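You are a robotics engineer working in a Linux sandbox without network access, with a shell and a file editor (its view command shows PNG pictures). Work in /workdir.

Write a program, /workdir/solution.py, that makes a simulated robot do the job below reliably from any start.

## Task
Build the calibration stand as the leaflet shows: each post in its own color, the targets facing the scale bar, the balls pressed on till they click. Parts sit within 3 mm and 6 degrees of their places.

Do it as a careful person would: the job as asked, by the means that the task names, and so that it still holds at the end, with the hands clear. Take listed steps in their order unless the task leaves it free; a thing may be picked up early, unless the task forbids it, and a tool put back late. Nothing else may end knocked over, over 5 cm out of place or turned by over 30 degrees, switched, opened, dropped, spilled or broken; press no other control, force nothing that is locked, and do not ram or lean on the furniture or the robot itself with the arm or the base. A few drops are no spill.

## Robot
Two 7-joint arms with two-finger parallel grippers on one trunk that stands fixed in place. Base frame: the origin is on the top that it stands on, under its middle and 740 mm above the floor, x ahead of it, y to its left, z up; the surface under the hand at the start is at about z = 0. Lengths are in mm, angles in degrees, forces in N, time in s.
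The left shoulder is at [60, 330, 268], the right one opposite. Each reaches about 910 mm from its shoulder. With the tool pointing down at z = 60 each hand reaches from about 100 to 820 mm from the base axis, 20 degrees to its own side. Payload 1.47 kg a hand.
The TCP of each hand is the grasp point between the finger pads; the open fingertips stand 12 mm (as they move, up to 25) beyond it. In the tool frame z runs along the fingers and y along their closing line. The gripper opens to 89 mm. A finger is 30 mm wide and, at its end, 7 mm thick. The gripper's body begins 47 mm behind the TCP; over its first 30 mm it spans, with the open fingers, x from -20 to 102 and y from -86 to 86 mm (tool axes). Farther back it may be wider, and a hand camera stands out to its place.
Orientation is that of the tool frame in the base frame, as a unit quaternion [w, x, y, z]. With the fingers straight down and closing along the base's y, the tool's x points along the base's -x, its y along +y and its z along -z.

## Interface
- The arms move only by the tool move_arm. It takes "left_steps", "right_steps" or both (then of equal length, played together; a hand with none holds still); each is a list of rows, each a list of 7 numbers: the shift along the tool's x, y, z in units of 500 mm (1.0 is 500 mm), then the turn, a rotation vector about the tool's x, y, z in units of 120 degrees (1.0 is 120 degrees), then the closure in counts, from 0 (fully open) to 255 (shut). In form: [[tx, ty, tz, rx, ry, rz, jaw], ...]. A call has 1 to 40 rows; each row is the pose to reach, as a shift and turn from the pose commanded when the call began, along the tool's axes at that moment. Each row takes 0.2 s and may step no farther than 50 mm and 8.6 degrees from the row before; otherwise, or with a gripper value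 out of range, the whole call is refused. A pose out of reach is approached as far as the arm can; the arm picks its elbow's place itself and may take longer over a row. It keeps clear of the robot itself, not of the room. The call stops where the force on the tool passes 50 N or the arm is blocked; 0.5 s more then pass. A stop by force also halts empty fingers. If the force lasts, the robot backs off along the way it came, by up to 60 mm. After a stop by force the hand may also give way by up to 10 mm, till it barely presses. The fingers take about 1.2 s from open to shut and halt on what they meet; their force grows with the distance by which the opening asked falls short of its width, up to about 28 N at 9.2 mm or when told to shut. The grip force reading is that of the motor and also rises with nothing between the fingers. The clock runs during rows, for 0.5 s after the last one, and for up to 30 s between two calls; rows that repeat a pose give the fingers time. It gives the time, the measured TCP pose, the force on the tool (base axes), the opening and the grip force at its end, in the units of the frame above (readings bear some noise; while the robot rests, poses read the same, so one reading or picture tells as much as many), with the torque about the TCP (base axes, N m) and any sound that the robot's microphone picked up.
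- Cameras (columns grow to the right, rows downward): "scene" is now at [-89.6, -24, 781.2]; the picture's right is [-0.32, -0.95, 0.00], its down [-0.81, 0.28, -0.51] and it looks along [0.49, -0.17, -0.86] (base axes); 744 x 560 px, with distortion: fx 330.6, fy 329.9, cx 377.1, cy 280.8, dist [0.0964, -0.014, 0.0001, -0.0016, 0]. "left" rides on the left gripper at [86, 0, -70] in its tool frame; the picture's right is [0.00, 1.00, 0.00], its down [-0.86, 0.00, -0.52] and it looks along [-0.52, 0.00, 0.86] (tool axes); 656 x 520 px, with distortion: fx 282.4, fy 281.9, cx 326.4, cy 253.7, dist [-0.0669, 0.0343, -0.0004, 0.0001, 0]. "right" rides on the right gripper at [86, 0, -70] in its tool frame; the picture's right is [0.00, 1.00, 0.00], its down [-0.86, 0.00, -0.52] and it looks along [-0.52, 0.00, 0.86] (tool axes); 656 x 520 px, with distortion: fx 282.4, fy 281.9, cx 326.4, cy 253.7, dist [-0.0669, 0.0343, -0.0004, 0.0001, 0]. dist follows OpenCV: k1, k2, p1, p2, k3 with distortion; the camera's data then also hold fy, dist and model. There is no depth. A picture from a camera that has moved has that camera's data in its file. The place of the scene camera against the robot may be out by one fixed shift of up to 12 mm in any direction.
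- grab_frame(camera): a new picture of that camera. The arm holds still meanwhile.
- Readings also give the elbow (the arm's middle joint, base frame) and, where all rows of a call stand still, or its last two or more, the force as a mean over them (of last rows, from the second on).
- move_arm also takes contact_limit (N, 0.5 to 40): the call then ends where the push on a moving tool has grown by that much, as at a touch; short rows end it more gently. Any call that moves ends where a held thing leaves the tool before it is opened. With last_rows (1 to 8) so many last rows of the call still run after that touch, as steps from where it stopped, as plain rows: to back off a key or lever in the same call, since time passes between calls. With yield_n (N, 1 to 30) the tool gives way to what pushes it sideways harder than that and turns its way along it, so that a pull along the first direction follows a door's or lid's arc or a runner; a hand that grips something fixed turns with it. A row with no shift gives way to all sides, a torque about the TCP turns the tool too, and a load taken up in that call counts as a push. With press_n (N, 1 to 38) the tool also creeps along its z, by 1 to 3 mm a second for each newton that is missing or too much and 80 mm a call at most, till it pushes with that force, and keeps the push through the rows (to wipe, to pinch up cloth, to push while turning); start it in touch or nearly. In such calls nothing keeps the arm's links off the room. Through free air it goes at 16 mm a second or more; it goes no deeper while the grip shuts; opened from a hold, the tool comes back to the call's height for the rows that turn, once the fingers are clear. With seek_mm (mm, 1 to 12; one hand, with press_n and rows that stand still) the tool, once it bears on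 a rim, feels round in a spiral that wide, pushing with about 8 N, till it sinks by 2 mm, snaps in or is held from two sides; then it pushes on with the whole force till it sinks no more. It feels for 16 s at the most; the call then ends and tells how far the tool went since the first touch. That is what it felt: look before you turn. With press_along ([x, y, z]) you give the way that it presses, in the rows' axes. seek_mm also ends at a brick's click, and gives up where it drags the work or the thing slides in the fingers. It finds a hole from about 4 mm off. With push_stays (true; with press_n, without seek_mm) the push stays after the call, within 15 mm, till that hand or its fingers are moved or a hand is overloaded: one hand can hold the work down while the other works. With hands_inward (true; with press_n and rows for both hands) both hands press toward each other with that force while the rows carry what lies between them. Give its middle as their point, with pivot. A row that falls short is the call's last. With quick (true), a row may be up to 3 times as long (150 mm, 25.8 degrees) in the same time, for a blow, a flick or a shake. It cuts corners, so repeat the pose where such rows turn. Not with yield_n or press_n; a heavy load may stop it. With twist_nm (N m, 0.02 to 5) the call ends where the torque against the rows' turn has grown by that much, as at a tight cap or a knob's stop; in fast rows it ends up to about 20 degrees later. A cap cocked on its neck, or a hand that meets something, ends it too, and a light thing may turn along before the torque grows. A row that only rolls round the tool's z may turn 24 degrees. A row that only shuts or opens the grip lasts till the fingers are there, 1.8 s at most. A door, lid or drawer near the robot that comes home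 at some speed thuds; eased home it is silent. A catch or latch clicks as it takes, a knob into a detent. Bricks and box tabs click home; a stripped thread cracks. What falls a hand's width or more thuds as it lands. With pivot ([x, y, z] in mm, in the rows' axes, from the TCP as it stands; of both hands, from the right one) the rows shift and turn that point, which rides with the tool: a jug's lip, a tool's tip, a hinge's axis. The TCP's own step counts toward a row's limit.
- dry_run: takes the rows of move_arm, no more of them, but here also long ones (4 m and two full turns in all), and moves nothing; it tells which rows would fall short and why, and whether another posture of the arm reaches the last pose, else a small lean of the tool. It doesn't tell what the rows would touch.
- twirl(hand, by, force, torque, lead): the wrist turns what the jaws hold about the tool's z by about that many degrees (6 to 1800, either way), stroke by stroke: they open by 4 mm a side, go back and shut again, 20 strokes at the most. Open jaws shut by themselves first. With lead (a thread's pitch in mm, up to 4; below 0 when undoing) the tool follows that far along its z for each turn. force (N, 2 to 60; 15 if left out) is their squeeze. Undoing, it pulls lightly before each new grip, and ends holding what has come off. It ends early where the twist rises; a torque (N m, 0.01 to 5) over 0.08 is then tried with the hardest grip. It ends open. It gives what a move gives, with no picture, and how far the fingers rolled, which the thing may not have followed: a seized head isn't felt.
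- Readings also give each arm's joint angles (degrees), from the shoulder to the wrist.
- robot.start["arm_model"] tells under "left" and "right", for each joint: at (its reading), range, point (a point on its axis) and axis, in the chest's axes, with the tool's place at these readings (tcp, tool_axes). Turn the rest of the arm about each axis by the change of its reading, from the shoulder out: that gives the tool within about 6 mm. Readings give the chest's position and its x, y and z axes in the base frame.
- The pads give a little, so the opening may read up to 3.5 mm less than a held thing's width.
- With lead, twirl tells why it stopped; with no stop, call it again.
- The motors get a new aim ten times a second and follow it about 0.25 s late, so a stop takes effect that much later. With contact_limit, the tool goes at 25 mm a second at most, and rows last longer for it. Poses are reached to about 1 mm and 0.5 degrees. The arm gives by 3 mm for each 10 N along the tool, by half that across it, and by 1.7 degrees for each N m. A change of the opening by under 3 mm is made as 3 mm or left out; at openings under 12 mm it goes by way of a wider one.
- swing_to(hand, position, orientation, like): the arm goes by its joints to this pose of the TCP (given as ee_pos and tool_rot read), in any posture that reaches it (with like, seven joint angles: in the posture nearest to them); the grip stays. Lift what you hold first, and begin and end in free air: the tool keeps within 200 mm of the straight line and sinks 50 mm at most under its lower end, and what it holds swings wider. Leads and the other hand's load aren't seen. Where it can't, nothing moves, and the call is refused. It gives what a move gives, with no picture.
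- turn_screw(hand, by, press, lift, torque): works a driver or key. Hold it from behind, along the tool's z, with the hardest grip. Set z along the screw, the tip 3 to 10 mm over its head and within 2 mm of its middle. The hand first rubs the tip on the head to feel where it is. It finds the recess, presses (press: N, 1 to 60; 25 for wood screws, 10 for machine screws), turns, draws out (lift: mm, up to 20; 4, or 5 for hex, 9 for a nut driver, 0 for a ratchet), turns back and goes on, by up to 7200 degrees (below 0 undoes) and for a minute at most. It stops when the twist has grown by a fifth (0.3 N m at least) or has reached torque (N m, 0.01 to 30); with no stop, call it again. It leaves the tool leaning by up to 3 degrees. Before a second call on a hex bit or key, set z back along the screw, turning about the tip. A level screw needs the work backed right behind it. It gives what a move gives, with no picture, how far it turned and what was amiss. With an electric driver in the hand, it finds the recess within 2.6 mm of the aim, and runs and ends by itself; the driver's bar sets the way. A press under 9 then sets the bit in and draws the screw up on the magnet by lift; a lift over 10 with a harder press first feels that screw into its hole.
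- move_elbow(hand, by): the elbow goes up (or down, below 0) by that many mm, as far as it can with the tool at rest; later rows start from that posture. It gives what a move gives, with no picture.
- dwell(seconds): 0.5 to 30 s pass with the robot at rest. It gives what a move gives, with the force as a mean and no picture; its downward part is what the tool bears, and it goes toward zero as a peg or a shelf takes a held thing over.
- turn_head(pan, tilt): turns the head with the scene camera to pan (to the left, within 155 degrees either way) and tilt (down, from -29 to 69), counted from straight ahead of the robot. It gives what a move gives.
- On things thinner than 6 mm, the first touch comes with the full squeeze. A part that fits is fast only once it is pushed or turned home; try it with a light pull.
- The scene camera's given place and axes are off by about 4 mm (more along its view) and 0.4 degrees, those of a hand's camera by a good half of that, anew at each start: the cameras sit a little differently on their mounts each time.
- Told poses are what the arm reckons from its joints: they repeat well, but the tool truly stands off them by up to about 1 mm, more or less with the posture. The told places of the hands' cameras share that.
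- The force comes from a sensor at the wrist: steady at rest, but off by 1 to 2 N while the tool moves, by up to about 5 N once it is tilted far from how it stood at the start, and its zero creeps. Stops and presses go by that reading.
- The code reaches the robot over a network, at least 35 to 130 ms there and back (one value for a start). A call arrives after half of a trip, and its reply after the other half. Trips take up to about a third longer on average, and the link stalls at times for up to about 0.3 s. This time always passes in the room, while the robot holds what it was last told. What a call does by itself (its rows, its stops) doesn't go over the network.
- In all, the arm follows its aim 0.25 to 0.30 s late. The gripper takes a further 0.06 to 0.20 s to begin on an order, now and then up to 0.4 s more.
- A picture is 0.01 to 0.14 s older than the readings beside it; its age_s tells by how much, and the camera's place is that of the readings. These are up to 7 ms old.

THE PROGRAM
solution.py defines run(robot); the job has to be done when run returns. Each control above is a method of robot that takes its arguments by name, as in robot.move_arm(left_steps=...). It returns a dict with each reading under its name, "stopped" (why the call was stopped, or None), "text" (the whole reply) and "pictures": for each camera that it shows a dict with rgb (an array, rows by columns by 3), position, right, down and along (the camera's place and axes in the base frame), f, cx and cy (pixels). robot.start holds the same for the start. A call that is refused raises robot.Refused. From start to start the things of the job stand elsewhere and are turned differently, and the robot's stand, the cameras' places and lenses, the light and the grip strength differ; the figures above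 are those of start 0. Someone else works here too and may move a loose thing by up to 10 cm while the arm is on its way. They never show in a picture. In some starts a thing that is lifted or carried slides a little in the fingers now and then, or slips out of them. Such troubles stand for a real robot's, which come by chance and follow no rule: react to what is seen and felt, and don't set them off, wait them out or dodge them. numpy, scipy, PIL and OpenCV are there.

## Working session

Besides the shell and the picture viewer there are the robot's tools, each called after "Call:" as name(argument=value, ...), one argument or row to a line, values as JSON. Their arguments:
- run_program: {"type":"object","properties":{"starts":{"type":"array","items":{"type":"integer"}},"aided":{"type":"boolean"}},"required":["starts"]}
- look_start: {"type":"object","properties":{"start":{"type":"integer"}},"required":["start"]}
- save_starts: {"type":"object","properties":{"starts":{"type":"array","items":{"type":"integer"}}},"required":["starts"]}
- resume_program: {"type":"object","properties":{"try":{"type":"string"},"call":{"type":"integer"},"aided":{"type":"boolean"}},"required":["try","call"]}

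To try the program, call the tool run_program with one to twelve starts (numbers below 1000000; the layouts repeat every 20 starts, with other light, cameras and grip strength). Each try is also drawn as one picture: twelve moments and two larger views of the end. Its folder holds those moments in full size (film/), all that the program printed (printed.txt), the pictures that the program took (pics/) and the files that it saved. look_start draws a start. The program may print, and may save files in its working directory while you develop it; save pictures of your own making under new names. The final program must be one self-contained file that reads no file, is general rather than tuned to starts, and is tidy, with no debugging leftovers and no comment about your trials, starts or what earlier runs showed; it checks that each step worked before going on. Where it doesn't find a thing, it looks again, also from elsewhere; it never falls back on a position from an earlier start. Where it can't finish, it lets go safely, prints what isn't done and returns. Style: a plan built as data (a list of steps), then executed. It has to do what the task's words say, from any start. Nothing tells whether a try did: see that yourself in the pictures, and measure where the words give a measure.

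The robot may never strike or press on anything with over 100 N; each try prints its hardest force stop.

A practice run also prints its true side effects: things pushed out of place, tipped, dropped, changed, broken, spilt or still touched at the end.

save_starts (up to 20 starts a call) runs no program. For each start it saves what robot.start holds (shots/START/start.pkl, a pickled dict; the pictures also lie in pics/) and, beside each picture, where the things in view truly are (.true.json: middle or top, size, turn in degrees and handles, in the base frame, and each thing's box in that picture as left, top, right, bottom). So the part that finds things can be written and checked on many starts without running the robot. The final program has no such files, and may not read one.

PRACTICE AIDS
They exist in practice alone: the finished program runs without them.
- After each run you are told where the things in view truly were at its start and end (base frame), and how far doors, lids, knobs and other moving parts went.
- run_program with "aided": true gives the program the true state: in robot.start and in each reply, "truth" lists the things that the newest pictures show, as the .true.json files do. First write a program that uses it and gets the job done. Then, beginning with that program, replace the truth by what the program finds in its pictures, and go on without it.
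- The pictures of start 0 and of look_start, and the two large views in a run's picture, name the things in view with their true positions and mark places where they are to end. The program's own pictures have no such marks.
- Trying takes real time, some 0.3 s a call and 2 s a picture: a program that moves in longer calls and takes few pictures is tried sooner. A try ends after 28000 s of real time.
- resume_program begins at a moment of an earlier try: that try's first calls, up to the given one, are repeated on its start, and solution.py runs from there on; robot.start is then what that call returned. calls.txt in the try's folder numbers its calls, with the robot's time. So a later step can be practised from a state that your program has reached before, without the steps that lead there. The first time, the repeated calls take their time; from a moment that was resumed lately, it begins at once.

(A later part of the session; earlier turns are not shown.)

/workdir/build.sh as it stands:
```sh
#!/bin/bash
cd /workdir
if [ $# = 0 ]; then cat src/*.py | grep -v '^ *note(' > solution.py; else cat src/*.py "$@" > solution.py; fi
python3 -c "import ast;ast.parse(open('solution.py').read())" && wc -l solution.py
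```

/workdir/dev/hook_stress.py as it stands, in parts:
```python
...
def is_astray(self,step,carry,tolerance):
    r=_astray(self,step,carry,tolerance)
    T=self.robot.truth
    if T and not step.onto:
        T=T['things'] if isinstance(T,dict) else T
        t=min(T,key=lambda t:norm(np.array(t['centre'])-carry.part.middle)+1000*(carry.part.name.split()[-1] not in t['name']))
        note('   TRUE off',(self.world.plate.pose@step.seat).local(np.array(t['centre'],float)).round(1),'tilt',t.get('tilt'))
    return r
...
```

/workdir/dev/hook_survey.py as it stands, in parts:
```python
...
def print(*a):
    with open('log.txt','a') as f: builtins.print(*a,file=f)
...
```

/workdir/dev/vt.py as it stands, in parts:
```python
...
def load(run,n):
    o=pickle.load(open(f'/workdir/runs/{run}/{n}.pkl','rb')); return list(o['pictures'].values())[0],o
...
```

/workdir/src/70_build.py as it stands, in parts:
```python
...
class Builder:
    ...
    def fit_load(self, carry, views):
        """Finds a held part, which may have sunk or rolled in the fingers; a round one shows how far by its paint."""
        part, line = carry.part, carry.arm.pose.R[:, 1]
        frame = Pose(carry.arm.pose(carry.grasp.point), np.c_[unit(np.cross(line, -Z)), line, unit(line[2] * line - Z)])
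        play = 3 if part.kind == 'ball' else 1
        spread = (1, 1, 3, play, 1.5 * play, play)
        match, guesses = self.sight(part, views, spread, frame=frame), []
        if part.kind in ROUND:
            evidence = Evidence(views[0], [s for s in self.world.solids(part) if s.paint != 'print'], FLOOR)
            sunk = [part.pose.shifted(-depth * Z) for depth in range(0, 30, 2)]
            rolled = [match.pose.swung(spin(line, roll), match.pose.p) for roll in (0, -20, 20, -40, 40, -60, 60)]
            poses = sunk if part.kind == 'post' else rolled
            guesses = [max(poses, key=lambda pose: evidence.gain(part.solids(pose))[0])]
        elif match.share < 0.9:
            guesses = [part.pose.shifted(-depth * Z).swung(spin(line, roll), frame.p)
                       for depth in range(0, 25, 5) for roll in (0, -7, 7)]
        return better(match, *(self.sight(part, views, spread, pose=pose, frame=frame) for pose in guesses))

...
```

Call:
run_program(
  starts=[154,129,127,81,92,97],
  aided=true,
)

```text
start 154: the program ran to its end; ended at 512 s after 290 calls; force stops 0; side effects: none; picture: runs/038_start154/film.png
truly, at the start (base frame, mm): blue post middle [380.0, 315.0, 64.0], turned -90.0 degrees; red post middle [380.0, 255.0, 49.0], turned -90.0 degrees; yellow post middle [380.0, 195.0, 79.0], turned -90.0 degrees; checkered target middle [310.0, 295.0, 43.0], turned -90.0 degrees; checkered target middle [310.0, 215.0, 43.0], turned -90.0 degrees; scale bar middle [321.0, -244.0, 6.0], turned -75.0 degrees; white ball middle [189.0, -301.0, 24.0], turned 29.0 degrees; white ball middle [293.0, -393.0, 24.0], turned 49.0 degrees; white ball middle [532.0, -303.0, 24.0], turned 59.0 degrees; calibration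 plate middle [325.0, 0.0, 20.0], turned -90.0 degrees; leaflet middle [614.0, 26.0, 133.0], turned -106.0 degrees
truly, at the end (base frame, mm): blue post middle [360.0, -85.0, 73.0], turned 148.0 degrees; red post middle [360.0, 85.0, 58.0], turned -101.0 degrees; yellow post middle [365.0, 0.0, 88.0], turned -141.0 degrees; checkered target middle [317.0, 48.0, 52.0], turned -91.0 degrees; checkered target middle [317.0, -48.0, 52.0], turned -90.0 degrees; scale bar middle [277.0, 0.0, 24.0], turned -90.0 degrees; white ball middle [189.0, -301.0, 24.0], turned 29.0 degrees; white ball middle [293.0, -393.0, 24.0], turned 49.0 degrees; white ball middle [532.0, -303.0, 24.0], turned 59.0 degrees; calibration plate middle [325.0, 0.0, 20.0], turned -90.0 degrees; leaflet middle [614.0, 26.0, 133.0], turned -106.0 degrees
last):
  File "solution.py", line 2297, in run
    try: _run(spy)
         ~~~~^^^^^
  File "solution.py", line 2220, in run
    checked = builder.build()
  File "solution.py", line 2196, in build
    if self.advance():
       ~~~~~~~~~~~~^^
  File "solution.py", line 2184, in advance
    self.perform([step for step in steps if step.stage == steps[0].stage])
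    ~~~~~~~~~~~~^^^^^^^^^^^^^^^^^^^^^^^^^^^^^^^^^^^^^^^^^^^^^^^^^^^^^^^^^^
  File "solution.py", line 2325, in perform
    if steps[0].onto: raise SystemError('enough')
                      ^^^^^^^^^^^^^^^^^^^^^^^^^^^
SystemError: enough

start 129: the program ran to its end; ended at 532 s after 264 calls; force stops 0; side effects: none; picture: runs/038_start129/film.png
truly, at the start (base frame, mm): blue post middle [280.0, 365.0, 64.0], turned -90.0 degrees; red post middle [280.0, 305.0, 49.0], turned -90.0 degrees; yellow post middle [280.0, 245.0, 79.0], turned -90.0 degrees; checkered target middle [210.0, 345.0, 43.0], turned -90.0 degrees; checkered target middle [210.0, 265.0, 43.0], turned -90.0 degrees; scale bar middle [94.0, -158.0, 6.0], turned -80.0 degrees; white ball middle [411.0, -301.0, 24.0], turned 178.0 degrees; white ball middle [186.0, -109.0, 24.0], turned -58.0 degrees; white ball middle [358.0, -58.0, 24.0], turned -168.0 degrees; leaflet middle [564.0, -21.0, 133.0], turned -92.0 degrees; calibration plate middle [225.0, 50.0, 20.0], turned -90.0 degrees; camera lens middle [590.0, 630.0, 40.0], turned -90.0 degrees
truly, at the end (base frame, mm): blue post middle [260.0, -35.0, 73.0], turned 17.0 degrees; red post middle [260.0, 135.0, 58.0], turned -57.0 degrees; yellow post middle [265.0, 50.0, 88.0], turned -80.0 degrees; checkered target middle [217.0, 2.0, 52.0], turned -90.0 degrees; checkered target middle [217.0, 98.0, 52.0], turned -90.0 degrees; scale bar middle [177.0, 50.0, 24.0], turned 90.0 degrees; white ball middle [411.0, -301.0, 24.0], turned 178.0 degrees; white ball middle [186.0, -109.0, 24.0], turned -58.0 degrees; white ball middle [358.0, -58.0, 24.0], turned -168.0 degrees; calibration plate middle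 [225.0, 50.0, 20.0], turned -90.0 degrees; leaflet middle [564.0, -21.0, 133.0], turned -92.0 degrees
last):
  File "solution.py", line 2297, in run
    try: _run(spy)
         ~~~~^^^^^
  File "solution.py", line 2220, in run
    checked = builder.build()
  File "solution.py", line 2196, in build
    if self.advance():
       ~~~~~~~~~~~~^^
  File "solution.py", line 2184, in advance
    self.perform([step for step in steps if step.stage == steps[0].stage])
    ~~~~~~~~~~~~^^^^^^^^^^^^^^^^^^^^^^^^^^^^^^^^^^^^^^^^^^^^^^^^^^^^^^^^^^
  File "solution.py", line 2325, in perform
    if steps[0].onto: raise SystemError('enough')
                      ^^^^^^^^^^^^^^^^^^^^^^^^^^^
SystemError: enough

start 127: the program ran to its end; ended at 549 s after 303 calls; force stops 0; side effects: none; picture: runs/038_start127/film.png
truly, at the start (base frame, mm): blue post middle [380.0, 415.0, 64.0], turned -90.0 degrees; red post middle [380.0, 355.0, 49.0], turned -90.0 degrees; yellow post middle [380.0, 295.0, 79.0], turned -90.0 degrees; checkered target middle [310.0, 395.0, 43.0], turned -90.0 degrees; checkered target middle [310.0, 315.0, 43.0], turned -90.0 degrees; scale bar middle [252.0, -196.0, 6.0], turned 42.0 degrees; white ball middle [477.0, -91.0, 24.0], turned -162.0 degrees; white ball middle [475.0, -247.0, 24.0], turned 76.0 degrees; white ball middle [347.0, -315.0, 24.0], turned 134.0 degrees; calibration plate middle [325.0, 100.0, 20.0], turned -90.0 degrees; leaflet middle [648.0, 150.0, 133.0], turned -85.0 degrees
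truly, at the end (base frame, mm): blue post middle [360.0, 15.0, 73.0], turned 135.0 degrees; red post middle [360.0, 185.0, 58.0], turned -105.0 degrees; yellow post middle [365.0, 100.0, 88.0], turned -13.0 degrees; checkered target middle [317.0, 148.0, 52.0], turned -90.0 degrees; checkered target middle [317.0, 52.0, 52.0], turned -90.0 degrees; scale bar middle [277.0, 100.0, 24.0], turned 90.0 degrees; white ball middle [477.0, -91.0, 24.0], turned -162.0 degrees; white ball middle [475.0, -247.0, 24.0], turned 76.0 degrees; white ball middle [347.0, -315.0, 24.0], turned 134.0 degrees; calibration plate middle [325.0, 100.0, 20.0], turned -90.0 degrees; leaflet middle [648.0, 150.0, 133.0], turned -85.0 degrees
Going back over it: the target slipped out of the fingers.
last):
  File "solution.py", line 2297, in run
    try: _run(spy)
         ~~~~^^^^^
  File "solution.py", line 2220, in run
    checked = builder.build()
  File "solution.py", line 2196, in build
    if self.advance():
       ~~~~~~~~~~~~^^
  File "solution.py", line 2184, in advance
    self.perform([step for step in steps if step.stage == steps[0].stage])
    ~~~~~~~~~~~~^^^^^^^^^^^^^^^^^^^^^^^^^^^^^^^^^^^^^^^^^^^^^^^^^^^^^^^^^^
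  File "solution.py", line 2325, in perform
    if steps[0].onto: raise SystemError('enough')
                      ^^^^^^^^^^^^^^^^^^^^^^^^^^^
SystemError: enough

start 81: the program ran to its end; ended at 506 s after 264 calls; force stops 0; side effects: none; picture: runs/038_start81/film.png
truly, at the start (base frame, mm): blue post middle [380.0, 265.0, 64.0], turned -90.0 degrees; red post middle [380.0, 205.0, 49.0], turned -90.0 degrees; yellow post middle [380.0, 145.0, 79.0], turned -90.0 degrees; checkered target middle [310.0, 245.0, 43.0], turned -90.0 degrees; checkered target middle [310.0, 165.0, 43.0], turned -90.0 degrees; scale bar middle [172.0, -332.0, 6.0], turned 89.0 degrees; white ball middle [464.0, -218.0, 24.0], turned 63.0 degrees; white ball middle [209.0, -9.0, 24.0], turned -58.0 degrees; white ball middle [429.0, -349.0, 24.0], turned -64.0 degrees; calibration plate middle [325.0, -50.0, 20.0], turned -90.0 degrees; leaflet middle [652.0, -46.0, 133.0], turned -87.0 degrees
truly, at the end (base frame, mm): blue post middle [360.0, -135.0, 73.0], turned -132.0 degrees; red post middle [360.0, 35.0, 58.0], turned -150.0 degrees; yellow post middle [365.0, -50.0, 88.0], turned -98.0 degrees; checkered target middle [317.0, -2.0, 52.0], turned -90.0 degrees; checkered target middle [317.0, -98.0, 52.0], turned -91.0 degrees; scale bar middle [277.0, -50.0, 24.0], turned 90.0 degrees; white ball middle [464.0, -218.0, 24.0], turned 63.0 degrees; white ball middle [209.0, -9.0, 24.0], turned -58.0 degrees; white ball middle [429.0, -349.0, 24.0], turned -64.0 degrees; calibration plate middle [325.0, -50.0, 20.0], turned -90.0 degrees; leaflet middle [652.0, -46.0, 133.0], turned -87.0 degrees
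last):
  File "solution.py", line 2297, in run
    try: _run(spy)
         ~~~~^^^^^
  File "solution.py", line 2220, in run
    checked = builder.build()
  File "solution.py", line 2196, in build
    if self.advance():
       ~~~~~~~~~~~~^^
  File "solution.py", line 2184, in advance
    self.perform([step for step in steps if step.stage == steps[0].stage])
    ~~~~~~~~~~~~^^^^^^^^^^^^^^^^^^^^^^^^^^^^^^^^^^^^^^^^^^^^^^^^^^^^^^^^^^
  File "solution.py", line 2325, in perform
    if steps[0].onto: raise SystemError('enough')
                      ^^^^^^^^^^^^^^^^^^^^^^^^^^^
SystemError: enough

start 92: the program ran to its end; ended at 551 s after 291 calls; force stops 0; side effects: none; picture: runs/038_start92/film.png
truly, at the start (base frame, mm): blue post middle [280.0, 415.0, 64.0], turned -90.0 degrees; red post middle [280.0, 355.0, 49.0], turned -90.0 degrees; yellow post middle [280.0, 295.0, 79.0], turned -90.0 degrees; checkered target middle [210.0, 395.0, 43.0], turned -90.0 degrees; checkered target middle [210.0, 315.0, 43.0], turned -90.0 degrees; scale bar middle [355.0, 80.0, 6.0], turned 109.0 degrees; white ball middle [368.0, -116.0, 24.0], turned 27.0 degrees; white ball middle [97.0, 22.0, 24.0], turned 20.0 degrees; white ball middle [128.0, -169.0, 24.0], turned 30.0 degrees; leaflet middle [542.0, 102.0, 133.0], turned -94.0 degrees; calibration plate middle [225.0, 100.0, 20.0], turned -90.0 degrees
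truly, at the end (base frame, mm): blue post middle [260.0, 15.0, 73.0], turned -164.0 degrees; red post middle [260.0, 185.0, 58.0], turned -121.0 degrees; yellow post middle [265.0, 100.0, 88.0], turned -136.0 degrees; checkered target middle [217.0, 52.0, 52.0], turned -90.0 degrees; checkered target middle [217.0, 148.0, 52.0], turned -90.0 degrees; scale bar middle [177.0, 100.0, 24.0], turned 90.0 degrees; white ball middle [368.0, -116.0, 24.0], turned 27.0 degrees; white ball middle [97.0, 22.0, 24.0], turned 20.0 degrees; white ball middle [128.0, -169.0, 24.0], turned 30.0 degrees; calibration plate middle [225.0, 100.0, 20.0], turned -90.0 degrees; leaflet middle [542.0, 102.0, 133.0], turned -94.0 degrees
Going back over it: the scale bar slipped out of the fingers.
last):
  File "solution.py", line 2297, in run
    try: _run(spy)
         ~~~~^^^^^
  File "solution.py", line 2220, in run
    checked = builder.build()
  File "solution.py", line 2196, in build
    if self.advance():
       ~~~~~~~~~~~~^^
  File "solution.py", line 2184, in advance
    self.perform([step for step in steps if step.stage == steps[0].stage])
    ~~~~~~~~~~~~^^^^^^^^^^^^^^^^^^^^^^^^^^^^^^^^^^^^^^^^^^^^^^^^^^^^^^^^^^
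  File "solution.py", line 2325, in perform
    if steps[0].onto: raise SystemError('enough')
                      ^^^^^^^^^^^^^^^^^^^^^^^^^^^
SystemError: enough

start 97: the program ran to its end; ended at 566 s after 301 calls; force stops 0; side effects: none; picture: runs/038_start97/film.png
truly, at the start (base frame, mm): blue post middle [280.0, 315.0, 64.0], turned -90.0 degrees; red post middle [280.0, 255.0, 49.0], turned -90.0 degrees; yellow post middle [280.0, 195.0, 79.0], turned -90.0 degrees; checkered target middle [210.0, 295.0, 43.0], turned -90.0 degrees; checkered target middle [210.0, 215.0, 43.0], turned -90.0 degrees; scale bar middle [222.0, -299.0, 6.0], turned -79.0 degrees; white ball middle [63.0, -151.0, 24.0], turned -17.0 degrees; white ball middle [93.0, -219.0, 24.0], turned 109.0 degrees; white ball middle [300.0, -186.0, 33.0], turned 74.0 degrees; leaflet middle [556.0, -11.0, 133.0], turned -71.0 degrees; calibration plate middle [225.0, 0.0, 20.0], turned -90.0 degrees; camera lens middle [590.0, 580.0, 40.0], turned -90.0 degrees
truly, at the end (base frame, mm): blue post middle [260.0, -85.0, 73.0], turned 42.0 degrees; red post middle [260.0, 85.0, 58.0], turned 159.0 degrees; yellow post middle [265.0, 0.0, 88.0], turned 101.0 degrees; checkered target middle [215.0, 48.0, 52.0], turned -90.0 degrees; checkered target middle [217.0, -48.0, 52.0], turned -90.0 degrees; scale bar middle [177.0, 0.0, 24.0], turned 90.0 degrees; white ball middle [63.0, -151.0, 24.0], turned -17.0 degrees; white ball middle [93.0, -219.0, 24.0], turned 109.0 degrees; white ball middle [300.0, -186.0, 33.0], turned 74.0 degrees; calibration plate middle [225.0, 0.0, 20.0], turned -90.0 degrees; leaflet middle [556.0, -11.0, 133.0], turned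 -71.0 degrees
Going back over it: the scale bar slipped out of the fingers.
last):
  File "solution.py", line 2297, in run
    try: _run(spy)
         ~~~~^^^^^
  File "solution.py", line 2220, in run
    checked = builder.build()
  File "solution.py", line 2196, in build
    if self.advance():
       ~~~~~~~~~~~~^^
  File "solution.py", line 2184, in advance
    self.perform([step for step in steps if step.stage == steps[0].stage])
    ~~~~~~~~~~~~^^^^^^^^^^^^^^^^^^^^^^^^^^^^^^^^^^^^^^^^^^^^^^^^^^^^^^^^^^
  File "solution.py", line 2325, in perform
    if steps[0].onto: raise SystemError('enough')
                      ^^^^^^^^^^^^^^^^^^^^^^^^^^^
SystemError: enough
```

```bash
cd /workdir && for r in runs/038_*; do echo "== $r"; grep "^STRESS\|^astray\|TRUE off\|^LOWERED\|^TROUBLE\|^seek\|^plain" $r/log.txt | sed 's/  */ /g; s/^\(seek\|plain\) \(\[[^]]*\]\).*/\1\2/' | tr '\n' ' ' | sed 's/STRESS/\n/g; s/astray? /see/g; s/ TRUE off /T/g; s/ tilt /t/g; s/LOWERED /=>/g' | cut -c1-330; echo; done
```

```text
== runs/038_start127

 bar [1.99 0.23 0. ]  see[ 1.14 -2.3 18.08] 99  T[ 2.6 -2.4 25.8]t0  plain[ 0.48 0.38 17.9 ] seek[-2.42 -2.92 -0.9 ] see[ 0.26 -0.03 -0.01] 5.2  T[0.5 0.6 6.8]t0  =>stopped in row 3 (right hand): the force on the tool changed by as much as was asked; the commanded pose now lies on the row's line, as far along as the tool got  TR
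 target [2.2 0.01 0. ]  see[ 0.55 -0.25 12.33] 99  T[ 2. -0. 46.3]t1  plain[-1.82 -0.33 0.17] see[-0.77 -0.15 0.19] 5.2  T[ 1. -0. 34.3]t1  =>stopped in row 3 (left hand): the force on the tool changed by as much as was asked; the commanded pose now lies on the row's line, as far along as the tool got  
 target [ 2.2 -0. 0. ]  see[ 2.57 -0.35 13.4 ] 99  T[ 3.7 0.1 48.1]t0  plain[ 1.72 -1.08 13.31] seek[-3.18 1.42 -0.29] see[-0.66 -0.23 -0.17] 5.2  T[-0.3 1.1 34.1]t2  =>stopped in row 2 (left hand): the force on the tool changed by as much as was asked; the commanded pose now lies on the row's line, as far along as the tool got 
 post [13.89 9.8 0. ]  see[12.93 10.09 23.43] 99  T[13. 11.2 92.2]t1  plain[ 0.44 -0.64 23.07] seek[4.04 1.76 1.07] see[23.85 7.5 1.68] 5.2  T[21. 11.2 70.2]t4  =>False  =>stopped in row 17 (left hand): the force on the tool changed by as much as was asked; the commanded pose now lies on the row's line, as far along as the tool 
 post [0.88 2.34 0. ]  =>True  
 post [-10.55 13.33 0. ]  see[-10.67 12.64 22.52] 99  T[-9.9 13.2 62.2]t1  plain[ 1.36 -1.43 22.22] seek[-2.94 2.37 0.52] see[-13.79 16.03 0.65] 5.2  T[-12.9 16.2 40.2]t1  =>False  =>stopped in row 15 (left hand): the force on the tool changed by as much as was asked; the commanded pose now lies on the row's line, as far along a

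== runs/038_start129

 bar [-1.7 -1.84 0. ]  see[-1.21 1.31 18.51] 99  T[-1.3 1.4 25.1]t0  plain[ 0.94 0.97 17.67] seek[ 1.64 1.57 -0.03] see[-0.17 0.25 0.1 ] 5.2  T[-0.3 0.4 6.1]t0  =>stopped in row 3 (left hand): the force on the tool changed by as much as was asked; the commanded pose now lies on the row's line, as far along as the tool got  
 target [-7. -0.02 0. ]  see[-6.55 -0.07 14.7 ] 99  T[-8.4 0.3 47.7]t4  plain[ 0.36 -1.89 14.17] seek[ 3.56 -0.39 0.37] see[-0.31 -0.49 0.73] 5.2  T[-3.4 0.3 33.7]t6  =>stopped in row 3 (left hand): the force on the tool changed by as much as was asked; the commanded pose now lies on the row's line, as far along as the tool got 
 target [-7. -0.02 0. ]  see[-6.75 -0.39 13.77] 99  T[-7.7 0.5 47.9]t2  plain[ 1.08 -0.96 14. ] seek[4.58 0.44 0.2 ] see[-1.09 0.11 0.76] 5.2  T[-2.7 0.4 33.9]t4  =>stopped in row 3 (left hand): the force on the tool changed by as much as was asked; the commanded pose now lies on the row's line, as far along as the tool got  
 post [10.82 13.11 0. ]  see[10.13 13.39 22.49] 99  T[ 9.9 13.3 91.8]t0  plain[ 1.07 -0.74 22.25] seek[-0.13 -0.94 20.95] see[ 7.55 11.6 19.89] 5.2  T[ 8.9 12.4 91.8]t1  =>False  =>True  
 post [-15.97 -5.84 0. ]  see[-15.9 -5.9 23.23] 99  T[-15.8 -4.6 76.7]t0  plain[ 0.36 -1.29 21.94] seek[-6.54 1.11 -0.26] see[-21. -3.45 -0.08] 5.2  T[-21.8 -3.6 54.7]t2  =>False  =>True  
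 post [-2.24 -1.11 0. ]  see[-0.43 -0.44 18.89] 99  T[-1.7 -0.5 58.4]t1  plain[0.72 0.54 0.41] see[-1.24 -0.05 0.56] 5.2  T[-1.7 0.5 40.4]t1  =>stopped in row 3 (left hand): the force on the tool changed by as much as was asked; the commanded pose now lies on the row's line, as far along as the tool got  

== runs/038_start154

 bar [-0.7 1.87 0. ]  see[ 1.72 0.32 18.67] 99  T[ 1.4 -0.4 25.1]t0  plain[ 0.61 0.86 18.73] seek[ 0.41 -2.34 -0.47] see[-0.28 -0.01 -0.2 ] 5.2  T[-0.5 -0.4 6.1]t0  =>stopped in row 3 (right hand): the force on the tool changed by as much as was asked; the commanded pose now lies on the row's line, as far along as the tool got  
 target [-7. -0.04 -0. ]  see[-6.47 -1.01 13.38] 99  T[-6.5 -0.9 47.7]t1  plain[ 0.92 -1.93 13.09] seek[ 5.82 2.17 -0.31] see[-0.05 0. -0.15] 5.2  T[-0.5 1.1 34.7]t2  =>stopped in row 3 (left hand): the force on the tool changed by as much as was asked; the commanded pose now lies on the row's line, as far along as the tool got 
 target [7. 0. 0.]  see[ 7.02 -0.66 13.28] 99  T[ 7.3 -0.1 47.8]t1  plain[ 0.91 -1.31 12.96] seek[ 4.11 -2.01 -0.84] see[13.09 -3.52 -0.65] 5.2  T[12.3 -2.1 33.8]t2  =>False  see[ 0.04 -0.8 10.52] 3.0  T[ 0.3 -0.8 45.8]t1  plain[ 0.48 -0.3 9.88] seek[-1.42 0.4 -0.82] see[-0.28 0.03 -0.74] 5.2  T[-0.7 0.2 33.8]t1  =>stopped in ro
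 post [2.2 1.2 0. ]  =>True  
 post [-12.87 -11.11 0. ]  see[-12.96 -11.24 21.17] 99  T[-13.9 -12.1 76.6]t0  plain[ 0.72 -2.3 21.09] seek[-4.08 -3.3 -0.81] see[-19.14 -10.73 -1.16] 5.2  T[-17.9 -14. 54.6]t3  =>False  =>True  
 post [ 3.34 16.67 0. ]  see[ 3.74 16.74 22.07] 99  T[ 2.3 17. 61.7]t1  plain[ 1.75 -0.76 22.1 ] seek[0.15 4.34 0. ] see[ 2.05 20.8 -0.44] 5.2  T[ 2.3 21.1 39.7]t1  =>False  =>stopped in row 17 (left hand): the force on the tool changed by as much as was asked; the commanded pose now lies on the row's line, as far along as the t

== runs/038_start81

 bar [1.99 0.23 0. ]  see[ 0.17 -1.35 18.25] 99  T[ 0.7 -1.9 25.1]t1  plain[ 0.85 -0.33 18.37] seek[-1.95 -0.63 -0.53] see[-0.58 -0.24 -0.41] 5.2  T[-0.3 0.1 6.1]t0  =>stopped in row 3 (left hand): the force on the tool changed by as much as was asked; the commanded pose now lies on the row's line, as far along as the tool got  
 target [ 2.2 0.01 -0. ]  see[ 0.72 -0.54 10.73] 99  T[ 1. -0.1 45.9]t1  plain[-1.56 -0.43 10.22] seek[-4.46 1.07 -0.68] see[-0.36 0.23 -0.63] 5.2  T[-1. 0.9 33.9]t2  =>stopped in row 3 (left hand): the force on the tool changed by as much as was asked; the commanded pose now lies on the row's line, as far along as the tool got 
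 target [ 2.2 -0. -0. ]  see[ 3.15 -0.18 13.28] 99  T[ 3.9 -0. 47.8]t1  plain[ 1.91 -1.27 12.98] seek[-2.59 1.73 -0.52] see[-0.49 0.29 -0.35] 5.2  T[-0.1 1. 33.8]t2  =>stopped in row 3 (left hand): the force on the tool changed by as much as was asked; the commanded pose now lies on the row's line, as far along as the tool got  
 post [13.89 9.8 0. ]  see[12.49 9.39 22. ] 99  T[14.5 9.8 91.9]t1  plain[ 2.06 -0.84 21.43] seek[ 0.96 -0.54 20.73] see[10.99 9.62 22.51] 5.2  T[13.5 9.8 91.9]t3  =>False  =>True  
 post [0.88 2.34 0. ]  =>True  
 post [-10.55 13.33 0. ]  see[-10.04 13.39 22.12] 99  T[-9.7 12.9 61.9]t1  plain[ 1.24 -1.34 21.8 ] seek[-3.66 3.16 -0.1 ] see[-13.44 16.55 0.1 ] 5.2  T[-13.7 15.9 39.9]t0  =>False  =>True  

== runs/038_start92
TROUBLE the scale bar slipped out of the fingers  
 bar [ 2.27 -1.05 0. ]  see[-1.84 -2.41 19.1 ] 99  T[-2. -1.9 25.1]t0  plain[ 0.42 -1.79 18.88] seek[-2.48 0.71 -0.22] see[-0.17 0.16 -0.14] 5.2  T[-0. 0.1 6.1]t0  =>stopped in row 3 (left hand): the force on the tool changed by as much as was asked; the commanded pose now lies on the row's line, as far along as the tool got  
 target [2.2 0. 0. ]  see[ 0.66 0.17 10.64] 99  T[ 1.3 -0. 44.9]t1  plain[-0.8 -0.1 -0.92] see[ 0.51 0.28 -0.88] 5.2  T[ 1.3 -0. 33.9]t1  =>stopped in row 3 (left hand): the force on the tool changed by as much as was asked; the commanded pose now lies on the row's line, as far along as the tool got  
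 target [ 2.2 -0.01 0. ]  see[ 3.17 -0.54 13.68] 99  T[ 2.1 0.3 47.5]t3  plain[ 0.78 -1.09 13.47] seek[-2.82 0.11 -0.33] see[-0.9 -0.14 0.14] 5.2  T[-0.9 0.3 33.5]t2  =>stopped in row 2 (left hand): the force on the tool changed by as much as was asked; the commanded pose now lies on the row's line, as far along as the tool got 
 post [2.45 0.51 0. ]  =>True  
 post [ 10.56 -13.32 0. ]  see[ 9.66 -12.18 20.92] 99  T[ 11.9 -12.7 76.5]t1  plain[ 1.18 -1.51 20.94] seek[ 0.88 -1.71 20.54] see[ 6.66 -13.67 20.15] 5.2  T[ 11.9 -14.7 76.5]t4  =>False  =>True  
 post [-1.04 -2.28 0. ]  see[-0.05 -1.74 20.5 ] 99  T[-1.6 -0.9 59.4]t2  plain[ 0.87 0.5 19.68] seek[2.17 3.5 0.38] see[ 1.34 -1.68 0.19] 5.2  T[ 0.4 1.2 39.4]t2  =>stopped in row 3 (left hand): the force on the tool changed by as much as was asked; the commanded pose now lies on the row's line, as far along as the tool got  

== runs/038_start97
TROUBLE the scale bar slipped out of the fingers  
 bar [ 2.39 -0.73 0. ]  see[-1.26 -1.56 18.42] 99  T[-0.8 -2.1 25.2]t0  plain[-0.69 -0.68 18.43] seek[-2.99 0.52 -0.47] see[-0.01 0.27 -0.28] 5.2  T[ 0.1 -0.1 6.2]t0  =>stopped in row 3 (left hand): the force on the tool changed by as much as was asked; the commanded pose now lies on the row's line, as far along as the tool got 
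 target [-2.2 -0.01 0. ]  =>True  
 target [ 2.2 -0. -0. ]  see[ 0.9 0.06 13.54] 99  T[ 2.3 0.2 48.3]t4  plain[ 1.07 1.32 12.68] seek[-3.53 -0.58 -0.82] see[-3.99 0.4 0.18] 5.2  T[-1.7 -0.8 34.3]t4  =>stopped in row 3 (right hand): the force on the tool changed by as much as was asked; the commanded pose now lies on the row's line, as far along as the tool got  
 post [ 1.47 -2.02 0. ]  =>stopped in row 16 (left hand): the force on the tool changed by as much as was asked; the commanded pose now lies on the row's line, as far along as the tool got  
 post [-12.38 -11.65 0. ]  see[-12.36 -11.79 21.86] 99  T[-12.8 -12. 77.7]t1  plain[ 0.41 -2.53 22.05] seek[-0.89 -4.33 0.35] see[-12.39 -21.07 0.23] 5.2  T[-12.8 -18. 55.7]t3  =>False  =>True  
 post [-1.01 -2.29 0. ]  see[-1.07 -2.17 21.32] 99  T[ 0.2 -2.4 61.5]t2  plain[ 0.55 -0.27 20.66] seek[0.65 4.33 0.56] see[ 0.14 -1.17 0.68] 5.2  T[ 0.3 0.6 40.5]t3  =>stopped in row 3 (left hand): the force on the tool changed by as much as was asked; the commanded pose now lies on the row's line, as far along as the tool got  
```

```bash
cd /workdir && grep -n "^carry" runs/038_start97/log.txt | cut -c1-190; sed -n '/^carry target in the left/,/^carry .* post/p' runs/038_start97/log.txt | grep -v "swing\|dwell" | sed 's/the force on the tool changed by as much as was asked/touch/; s/  */ /g' | cut -c1-170 | tail -32; python3 - <<'EOF'
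import pickle,glob
for f in sorted(glob.glob('/workdir/runs/038_start97/view*.pkl'))[-22::3]:
    T=pickle.load(open(f,'rb'))['truth']; T=T['things'] if isinstance(T,dict) else T
    print(f[-7:],[(t['centre'],t['tilt']) for t in T if 'target' in t['name']])
EOF
```

```text
131:carry scale bar on its pins left [ 214.8 -262.2   30.8] z[ 0.08 -0.4  -0.91] yaw101.1 [176.9 -38.1  48.8] z[ 0.    0.41 -0.91] yaw-90.0 9.4 
161:carry scale bar on its pins left [ 217.9 -271.4   30.8] z[ 0.08 -0.4  -0.91] yaw100.8 [176.9 -18.1  48.9] z[ 0.    0.41 -0.91] yaw-90.0 8.9 
219:carry target in the right slot, facing the bar left [211.3 215.1  68.7] z[-0.21  0.   -0.98] yaw179.8 [218.5 -47.9  78. ] z[-0.21  0.   -0.98] yaw179.9 4.5 
254:carry target in the left slot, facing the bar right [213.2 295.3  67.2] z[-0.41  0.   -0.91] yaw-0.4 [220.3  47.7  77.8] z[-0.41  0.   -0.91] yaw0.0 6.8 
355:carry yellow post in its socket left [279.4 194.9 127.9] z[ 0.  0. -1.] yaw-30.0 [264.7  -0.2 136.7] z[-0.  0. -1.] yaw161.1 0.8 
392:carry blue post in its socket left [281.1 315.9  97. ] z[-0.18 -0.11 -0.98] yaw30.0 [258.5 -84.2 106.3] z[ 0.19 -0.05 -0.98] yaw164.9 2.2 
463:carry red post in its socket left [280.3 253.7  67.8] z[-0.1   0.18 -0.98] yaw-60.0 [258.4  84.8  76.4] z[ 0.2   0.03 -0.98] yaw-170.2 2.2 
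astray? [ 0.9 0.06 13.54] 99 
 TRUE off [ 2.3 0.2 48.3] tilt 4 
 [206] t412 move_ r {'press_n': 10} [221.0, 49.3, 90.6] F [-0.8, -2.0, 8.9] op 50.0 
plain [ 1.07 1.32 12.68] [-0.8 -2. 8.9] 
 [207] t418 move_ r {'press_n': 10, 'seek_mm': 4} [216.4, 47.4, 77.1] F [0.1, 0.0, 1.3] op 50.0 STOP: row 10 : it sank and bears again, or is held from two sides the righ
seek [-3.53 -0.58 -0.82] [0.1 0. 1.3] 
 [208] picture right 
 held truly checkered target [ 7.23 0.71 24.07] tilt 4 yaw -90.0 
sight target #208 [215.7 46.9 18. ] z[-0. 0.03 1. ] yaw0.4 seen 94 share 0.77 moved [-0. 0.5 1.1] [-2.3 -0. 0.1]
sunk target #208 6 [212.6 48.2 17.9] z[ 0.09 -0.02 1. ] yaw0.0 seen 96 share 0.97 
sunk target #208 6 [218.2 47.6 18.7] z[-0.09 -0. 1. ] yaw-0.0 seen 95 share 0.88 
sunk target #208 5 [215.5 49.2 16.6] z[ 0. -0.05 1. ] yaw1.7 seen 94 share 0.64 
sunk target #208 8 [213.8 49.1 17.1] z[ 0.06 -0.05 1. ] yaw0.8 seen 95 share 0.64 
sunk target #208 8 [217.1 49.1 16.3] z[-0.07 -0.06 1. ] yaw1.5 seen 99 share 0.65 
sunk target #208 10 [216.4 48.2 6.9] z[-0.01 -0.02 1. ] yaw0.3 seen 93 share 0.27 
sunk target #208 12 [214.4 47.2 18. ] z[0.04 0.02 1. ] yaw-0.1 seen 96 share 0.70 
sunk target #208 12 [219.1 48. 15.5] z[-0.09 -0.01 1. ] yaw0.1 seen 99 share 0.75 
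sunk target #208 15 [216.5 48.3 2. ] z[-0.01 -0.02 1. ] yaw0.3 seen 94 share 0.28 
sunk target #208 17 [210.6 47.6 0.6] z[ 0.09 -0.01 1. ] yaw0.3 seen 102 share 0.25 
sunk target #208 16 [219.6 48.4 8.4] z[-0.09 -0.02 1. ] yaw0.4 seen 97 share 0.25 
sunk target #208 20 [215.8 48.2 -1.8] z[-0.01 -0.01 1. ] yaw0.3 seen 95 share 0.26 
sunk target #208 22 [210.1 47.7 -4.4] z[ 0.09 -0.01 1. ] yaw0.3 seen 101 share 0.25 
sunk target #208 21 [223.1 48.6 -12.4] z[-0.12 -0.02 0.99] yaw0.1 seen 105 share 0.22 
astray? [-3.99 0.4 0.18] 5.2 
 TRUE off [-1.7 -0.8 34.3] tilt 4 
LOWERED stopped in row 3 (right hand): touch; the commanded pose now lies on the row's line, as far along as the tool got 
 [209] t421 move_ r [216.4, 47.5, 77.1] F [0.1, -0.4, 0.3] op 64.8 
 [210] t423 move_ r [216.6, 47.4, 142.3] F [-0.2, -0.2, 0.0] op 64.8 
 [211] picture right 
sight plate #211 [224.5 -0.1 -0.3] z[ 0. -0. 1.] yaw-0.0 seen 441 share 0.82 moved [-0. 0. 0.] [ 0. -0. -0.]
sight target #211 [216.1 47.7 17.9] z[-0.03 -0. 1. ] yaw0.2 seen 126 share 0.95 moved [-2. -0.1 0.1] [ 0. -2. 0.3]
carry yellow post in its socket left [279.4 194.9 127.9] z[ 0. 0. -1.] yaw-30.0 [264.7 -0.2 136.7] z[-0. 0. -1.] yaw161.1 0.8 
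211.pkl [([215.0, 48.0, 52.0], 4), ([217.0, -48.0, 52.0], 0)]
230.pkl [([215.0, 48.0, 52.0], 4), ([217.0, -48.0, 52.0], 0)]
241.pkl [([215.0, 48.0, 52.0], 4), ([217.0, -48.0, 52.0], 0)]
258.pkl [([215.0, 48.0, 52.0], 4), ([217.0, -48.0, 52.0], 0)]
267.pkl [([215.0, 48.0, 52.0], 4), ([217.0, -48.0, 52.0], 0)]
279.pkl [([215.0, 48.0, 52.0], 4), ([217.0, -48.0, 52.0], 0)]
291.pkl [([215.0, 48.0, 52.0], 4), ([217.0, -48.0, 52.0], 0)]
301.pkl [([215.0, 48.0, 52.0], 4), ([217.0, -48.0, 52.0], 0)]
```

```bash
cd /workdir && sed -i 's/        elif match.share < 0.9:/        elif match.share < GOOD_SHARE:/' src/70_build.py && ./build.sh dev/spy.py
```

```text
2299 solution.py
```

Call:
resume_program(
  try="034_start154",
  call=147,
)

```text
start 154: the program ran to its end; ended at 957 s after 360 calls; force stops 0; side effects: none; picture: runs/039_start154/film.png
truly, at the start (base frame, mm): blue post middle [380.0, 315.0, 64.0], turned -90.0 degrees; red post middle [380.0, 255.0, 49.0], turned -90.0 degrees; yellow post middle [380.0, 195.0, 79.0], turned -90.0 degrees; checkered target middle [310.0, 295.0, 43.0], turned -90.0 degrees; checkered target middle [310.0, 215.0, 43.0], turned -90.0 degrees; scale bar middle [321.0, -244.0, 6.0], turned -75.0 degrees; white ball middle [189.0, -301.0, 24.0], turned 29.0 degrees; white ball middle [293.0, -393.0, 24.0], turned 49.0 degrees; white ball middle [532.0, -303.0, 24.0], turned 59.0 degrees; calibration plate middle [325.0, 0.0, 20.0], turned -90.0 degrees; leaflet middle [614.0, 26.0, 133.0], turned -106.0 degrees
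truly, at the end (base frame, mm): blue post middle [360.0, -85.0, 73.0], turned 136.0 degrees; red post middle [360.0, 85.0, 58.0], turned 11.0 degrees; yellow post middle [365.0, 0.0, 88.0], turned 136.0 degrees; checkered target middle [317.0, 47.0, 52.0], turned -90.0 degrees; checkered target middle [317.0, -49.0, 52.0], turned -90.0 degrees; scale bar middle [277.0, 0.0, 24.0], turned -90.0 degrees; white ball middle [365.0, 0.0, 172.0], turned -118.0 degrees; white ball middle [360.0, -85.0, 142.0], turned -177.0 degrees; white ball middle [360.0, 85.0, 112.0], turned 30.0 degrees
Going back over it: the red post slipped out of the fingers.
The stand is built and checked.
```

```bash
cd /workdir && grep "^carry\|^detour\|^shove\|^TROUBLE\|^found target\|^insert\|^seek\|^plain\|^astray\|^END" runs/039_start154/log.txt | sed 's/  */ /g' | cut -c1-190
```

```text
found target [351.3 -47.2 35.1] z[-0.99 -0.11 -0.01] yaw158.4 seen 737 share 0.90 
found target [310.3 295.6 8.3] z[-0. -0.01 1. ] yaw-0.1 seen 304 share 0.98 
found target [351.3 -47.2 35.1] z[-0.99 -0.11 -0.01] yaw156.5 seen 520 share 0.88 
found target [309.9 295. 7.6] z[0. 0. 1.] yaw-0.2 seen 228 share 0.94 
carry target in the right slot, facing the bar left [294. -53.4 51.3] z[ 0.7 0.07 -0.71] yaw-173.5 [334.2 -48. 75.9] z[-0.71 -0. -0.7 ] yaw179.9 13.6 
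insert [-0.13 0.2 11.76] [-1.3 0. 0.7] 
astray? [ 0.05 -0.08 12.46] 3.0 
plain [ 0.17 0.2 11.36] [-2.4 3.7 10.6] 
seek [-2.13 4.2 -0.74] [-0.9 -1.1 0.7] 
astray? [-0.77 3.08 -0.28] 5.2 
carry target in the left slot, facing the bar left [310.1 295.1 68.3] z[-0. -0. -1.] yaw179.8 [317.7 47.9 79.4] z[ 0. -0. -1.] yaw180.0 1.6 
insert [ 0.21 -0.14 10.29] [-0.1 -0.2 -0.5] 
carry yellow post in its socket left [380.2 194.9 127.8] z[ 0. 0. -1.] yaw-15.0 [365.7 0.3 137.4] z[-0. -0. -1.] yaw-149.7 0.4 
insert [ 0.13 -0.11 -0.07] [-0.6 -0.3 1.3] 
carry blue post in its socket left [380.5 315.4 97.5] z[ 0. 0. -1.] yaw-0.0 [360.6 -85.2 107.5] z[-0. 0. -1.] yaw-138.6 0.3 
insert [ 0.17 0.05 -1.08] [ 0.4 -1.1 -1.3] 
carry red post in its socket left [380.3 255.1 68.2] z[-0.01 -0. -1. ] yaw-60.0 [360.2 84.5 77.6] z[-0.01 -0. -1. ] yaw-14.9 0.3 
TROUBLE the red post slipped out of the fingers 
carry red post in its socket right [307.1 136.6 31. ] z[ 0.57 0.05 -0.82] yaw-175.4 [353.2 107.6 72.7] z[ 0.24 -0.78 -0.57] yaw-72.8 15.1 
insert [0.24 0.61 3.12] [0. 1.2 1.6] 
astray? [-0.8 1.45 3.1 ] 3.0 
plain [0.04 0.91 2.72] [-1.2 0.6 9.6] 
seek [-0.16 -1.99 1.02] [-0.2 7.7 7. ] 
astray? [ 0.13 -0.19 2.89] 5.2 
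carry ball pressed on the red post right [ 532.1 -302.5 40. ] z[-0. -0. -1.] yaw-15.0 [360.4 85.2 128.5] z[-0. 0. -1.] yaw-45.1 0.4 
insert [1.18 0.42 0.7 ] [-0.2 0.1 0.4] 
carry ball pressed on the blue post right [ 294.9 -392.1 39.8] z[-0.18 -0.1 -0.98] yaw-150.0 [357. -84.9 158.2] z[ 0.2 -0.05 -0.98] yaw-13.2 2.1 
insert [1.63 1.16 0.89] [-0.6 0.5 0.6] 
carry ball pressed on the yellow post left [ 193.3 -302.3 39.1] z[-0.39 0.11 -0.91] yaw-15.0 [361.2 -1.8 187.4] z[ 0.39 0.12 -0.91] yaw-162.7 5.8 
insert [ 0.17 -0.6 1.56] [ 0.5 -0.5 0. ] 
END real 751 cpu 200 sim 957.4 calls 360 MB 225 
```

```bash
cd /workdir && ./build.sh && cp solution.py /tmp/final_040.py && rm -rf /tmp/src_040 && cp -r src /tmp/src_040 && awk 'length>120' solution.py; grep -n "note(\|open(\|truth\|pickle\|\.json" solution.py; python3 -m pyflakes solution.py 2>&1 | head; diff /tmp/final_033.py solution.py
```

```text
2210 solution.py
python3.13: No module named pyflakes
1801a1802,1803
> # Half as far off as a target's tab is when it has slid down the outside of its slot.
> BESIDE_SEAT = 5.2
1877,1880c1879,1882
<     def sight_load(self, carry, views):
<         """Follows a part as it slides in the fingers; how far a post has sunk or a ball rolled shows in its paint."""
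<         arm, part, line = carry.arm, carry.part, carry.arm.pose.R[:, 1]
<         frame = Pose(arm.pose(carry.grasp.point), np.c_[unit(np.cross(line, -Z)), line, unit(line[2] * line - Z)])
---
>     def fit_load(self, carry, views):
>         """Finds a held part, which may have sunk or rolled in the fingers; a round one shows how far by its paint."""
>         part, line = carry.part, carry.arm.pose.R[:, 1]
>         frame = Pose(carry.arm.pose(carry.grasp.point), np.c_[unit(np.cross(line, -Z)), line, unit(line[2] * line - Z)])
1883c1885
<         match = self.sight(part, views, spread, frame=frame)
---
>         match, guesses = self.sight(part, views, spread, frame=frame), []
1888,1889c1890,1899
<             slid = max(sunk if part.kind == 'post' else rolled, key=lambda pose: evidence.gain(part.solids(pose))[0])
<             match = better(match, self.sight(part, views, spread, pose=slid, frame=frame))
---
>             poses = sunk if part.kind == 'post' else rolled
>             guesses = [max(poses, key=lambda pose: evidence.gain(part.solids(pose))[0])]
>         elif match.share < GOOD_SHARE:
>             guesses = [part.pose.shifted(-depth * Z).swung(spin(line, roll), frame.p)
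>                        for depth in range(0, 25, 5) for roll in (0, -7, 7)]
>         return better(match, *(self.sight(part, views, spread, pose=pose, frame=frame) for pose in guesses))
> 
>     def sight_load(self, carry, views):
>         """Follows a part as it slides in the fingers."""
>         arm, part, match = carry.arm, carry.part, self.fit_load(carry, views)
1894a1905,1918
>     def is_astray(self, step, carry, tolerance):
>         """Looks whether the held part's foot has come down beside its seat; a ball tells that by its click instead."""
>         if step.onto:
>             return False
>         foot = (self.world.plate.pose @ step.seat).local(self.fit_load(carry, [carry.arm.picture()]).pose.p)
>         return norm(foot[:2]) > tolerance
> 
>     def blockers(self, step):
>         """The loose parts that lie in or over a step's seat."""
>         seat = self.world.plate.pose @ step.seat
>         centres, radii = self.candidates(step)[0].spheres(seat)
>         way = centres + np.multiply.outer((0, 10, 20, 30), Z)[:, None]
>         return [part for part in self.world.parts if not part.seated and gap_to(part.solids(), way, radii).min() < 1]
> 
1967a1992,2014
>     def lower(self, step, carry, tool, leeway):
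>         """Lowers the held part, feeling for the opening where it lands on a rim; tells whether it has gone in."""
>         arm, part = carry.arm, carry.part
>         beyond, via = tool.shifted((-5 if step.onto else -1.5) * Z), [tool.shifted((step.depth + 6) * Z)] * 2
> 
>         def is_held_up():
>             return arm.pose.p[2] - tool.p[2] > 2.5 and not part.clicked
> 
>         for _ in range(5):
>             height = arm.pose.p[2]
>             touched, via = arm.slide(beyond, 2.5, via, contact_limit=6)['stopped'], []
>             if not is_held_up() or height - arm.pose.p[2] < 0.4:
>                 break
>         if is_held_up():
>             if self.is_astray(step, carry, leeway):
>                 return False
>             for options in ({}, {'seek_mm': 4}):
>                 if is_held_up():
>                     arm.push(10, 10, **options)
>             if self.is_astray(step, carry, BESIDE_SEAT):
>                 return False
>         return part.clicked or -4 < arm.pose.p[2] - tool.p[2] < 0.6 * step.depth and (touched or not step.onto)
> 
1969c2016
<         """Lowers the held part onto its seat, feeling for the opening where it lands on a rim.
---
>         """Puts the held part into its seat.
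1971c2018
<         One picture tells least about how far off a thing is, so later attempts aim a little farther and nearer.
---
>         One picture tells least about how far off a thing is, so the last attempts aim a little farther and nearer.
1974c2021
<         for farther in (0, 2.2, -2.2):
---
>         for farther in (0, 0, 2.2, -2.2):
1979,1989c2026
<             beyond, via = tool.shifted((-5 if step.onto else -1.5) * Z), [tool.shifted((step.depth + 6) * Z)] * 2
<             for _ in range(5):
<                 height = arm.pose.p[2]
<                 touched, via = arm.slide(beyond, 2.5, via, contact_limit=6)['stopped'], []
<                 if arm.pose.p[2] - tool.p[2] < 2.5 or height - arm.pose.p[2] < 0.4:
<                     break
<             for options in ({}, {'seek_mm': 4}):
<                 if arm.pose.p[2] - tool.p[2] > 2.5 and not carry.part.clicked:
<                     arm.push(10, 10, **options)
<             down = -4 < arm.pose.p[2] - tool.p[2] < 0.6 * step.depth
<             if carry.part.clicked or down and (touched or not step.onto):
---
>             if self.lower(step, carry, tool, SHIFT_TOLERANCE + abs(farther)):
2055,2060c2092,2098
<             parts = self.candidates(step)
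<             on_post = self.is_on_post(step, parts[0])
<             carry = planner.carry(parts[:1] if on_post else parts, step.goals(plate), step.lift)
<             if carry:
<                 return self.fit_part(step, carry, on_post)
<         return self.make_way(steps[0], self.candidates(steps[0])[0], planner)
---
>             parts, blockers = self.candidates(step), self.blockers(step)
>             if [part.name for part in blockers] in ([], [step.part]):
>                 carry = planner.carry(blockers or parts, step.goals(plate), step.lift)
>                 if carry:
>                     return self.fit_part(step, carry, self.is_on_post(step, carry.part))
>         part = max(self.blockers(steps[0]) or self.candidates(steps[0])[:1], key=Thing.lowest)
>         return self.make_way(next(step for step in self.open_steps() if step.part == part.name), part, planner)
```

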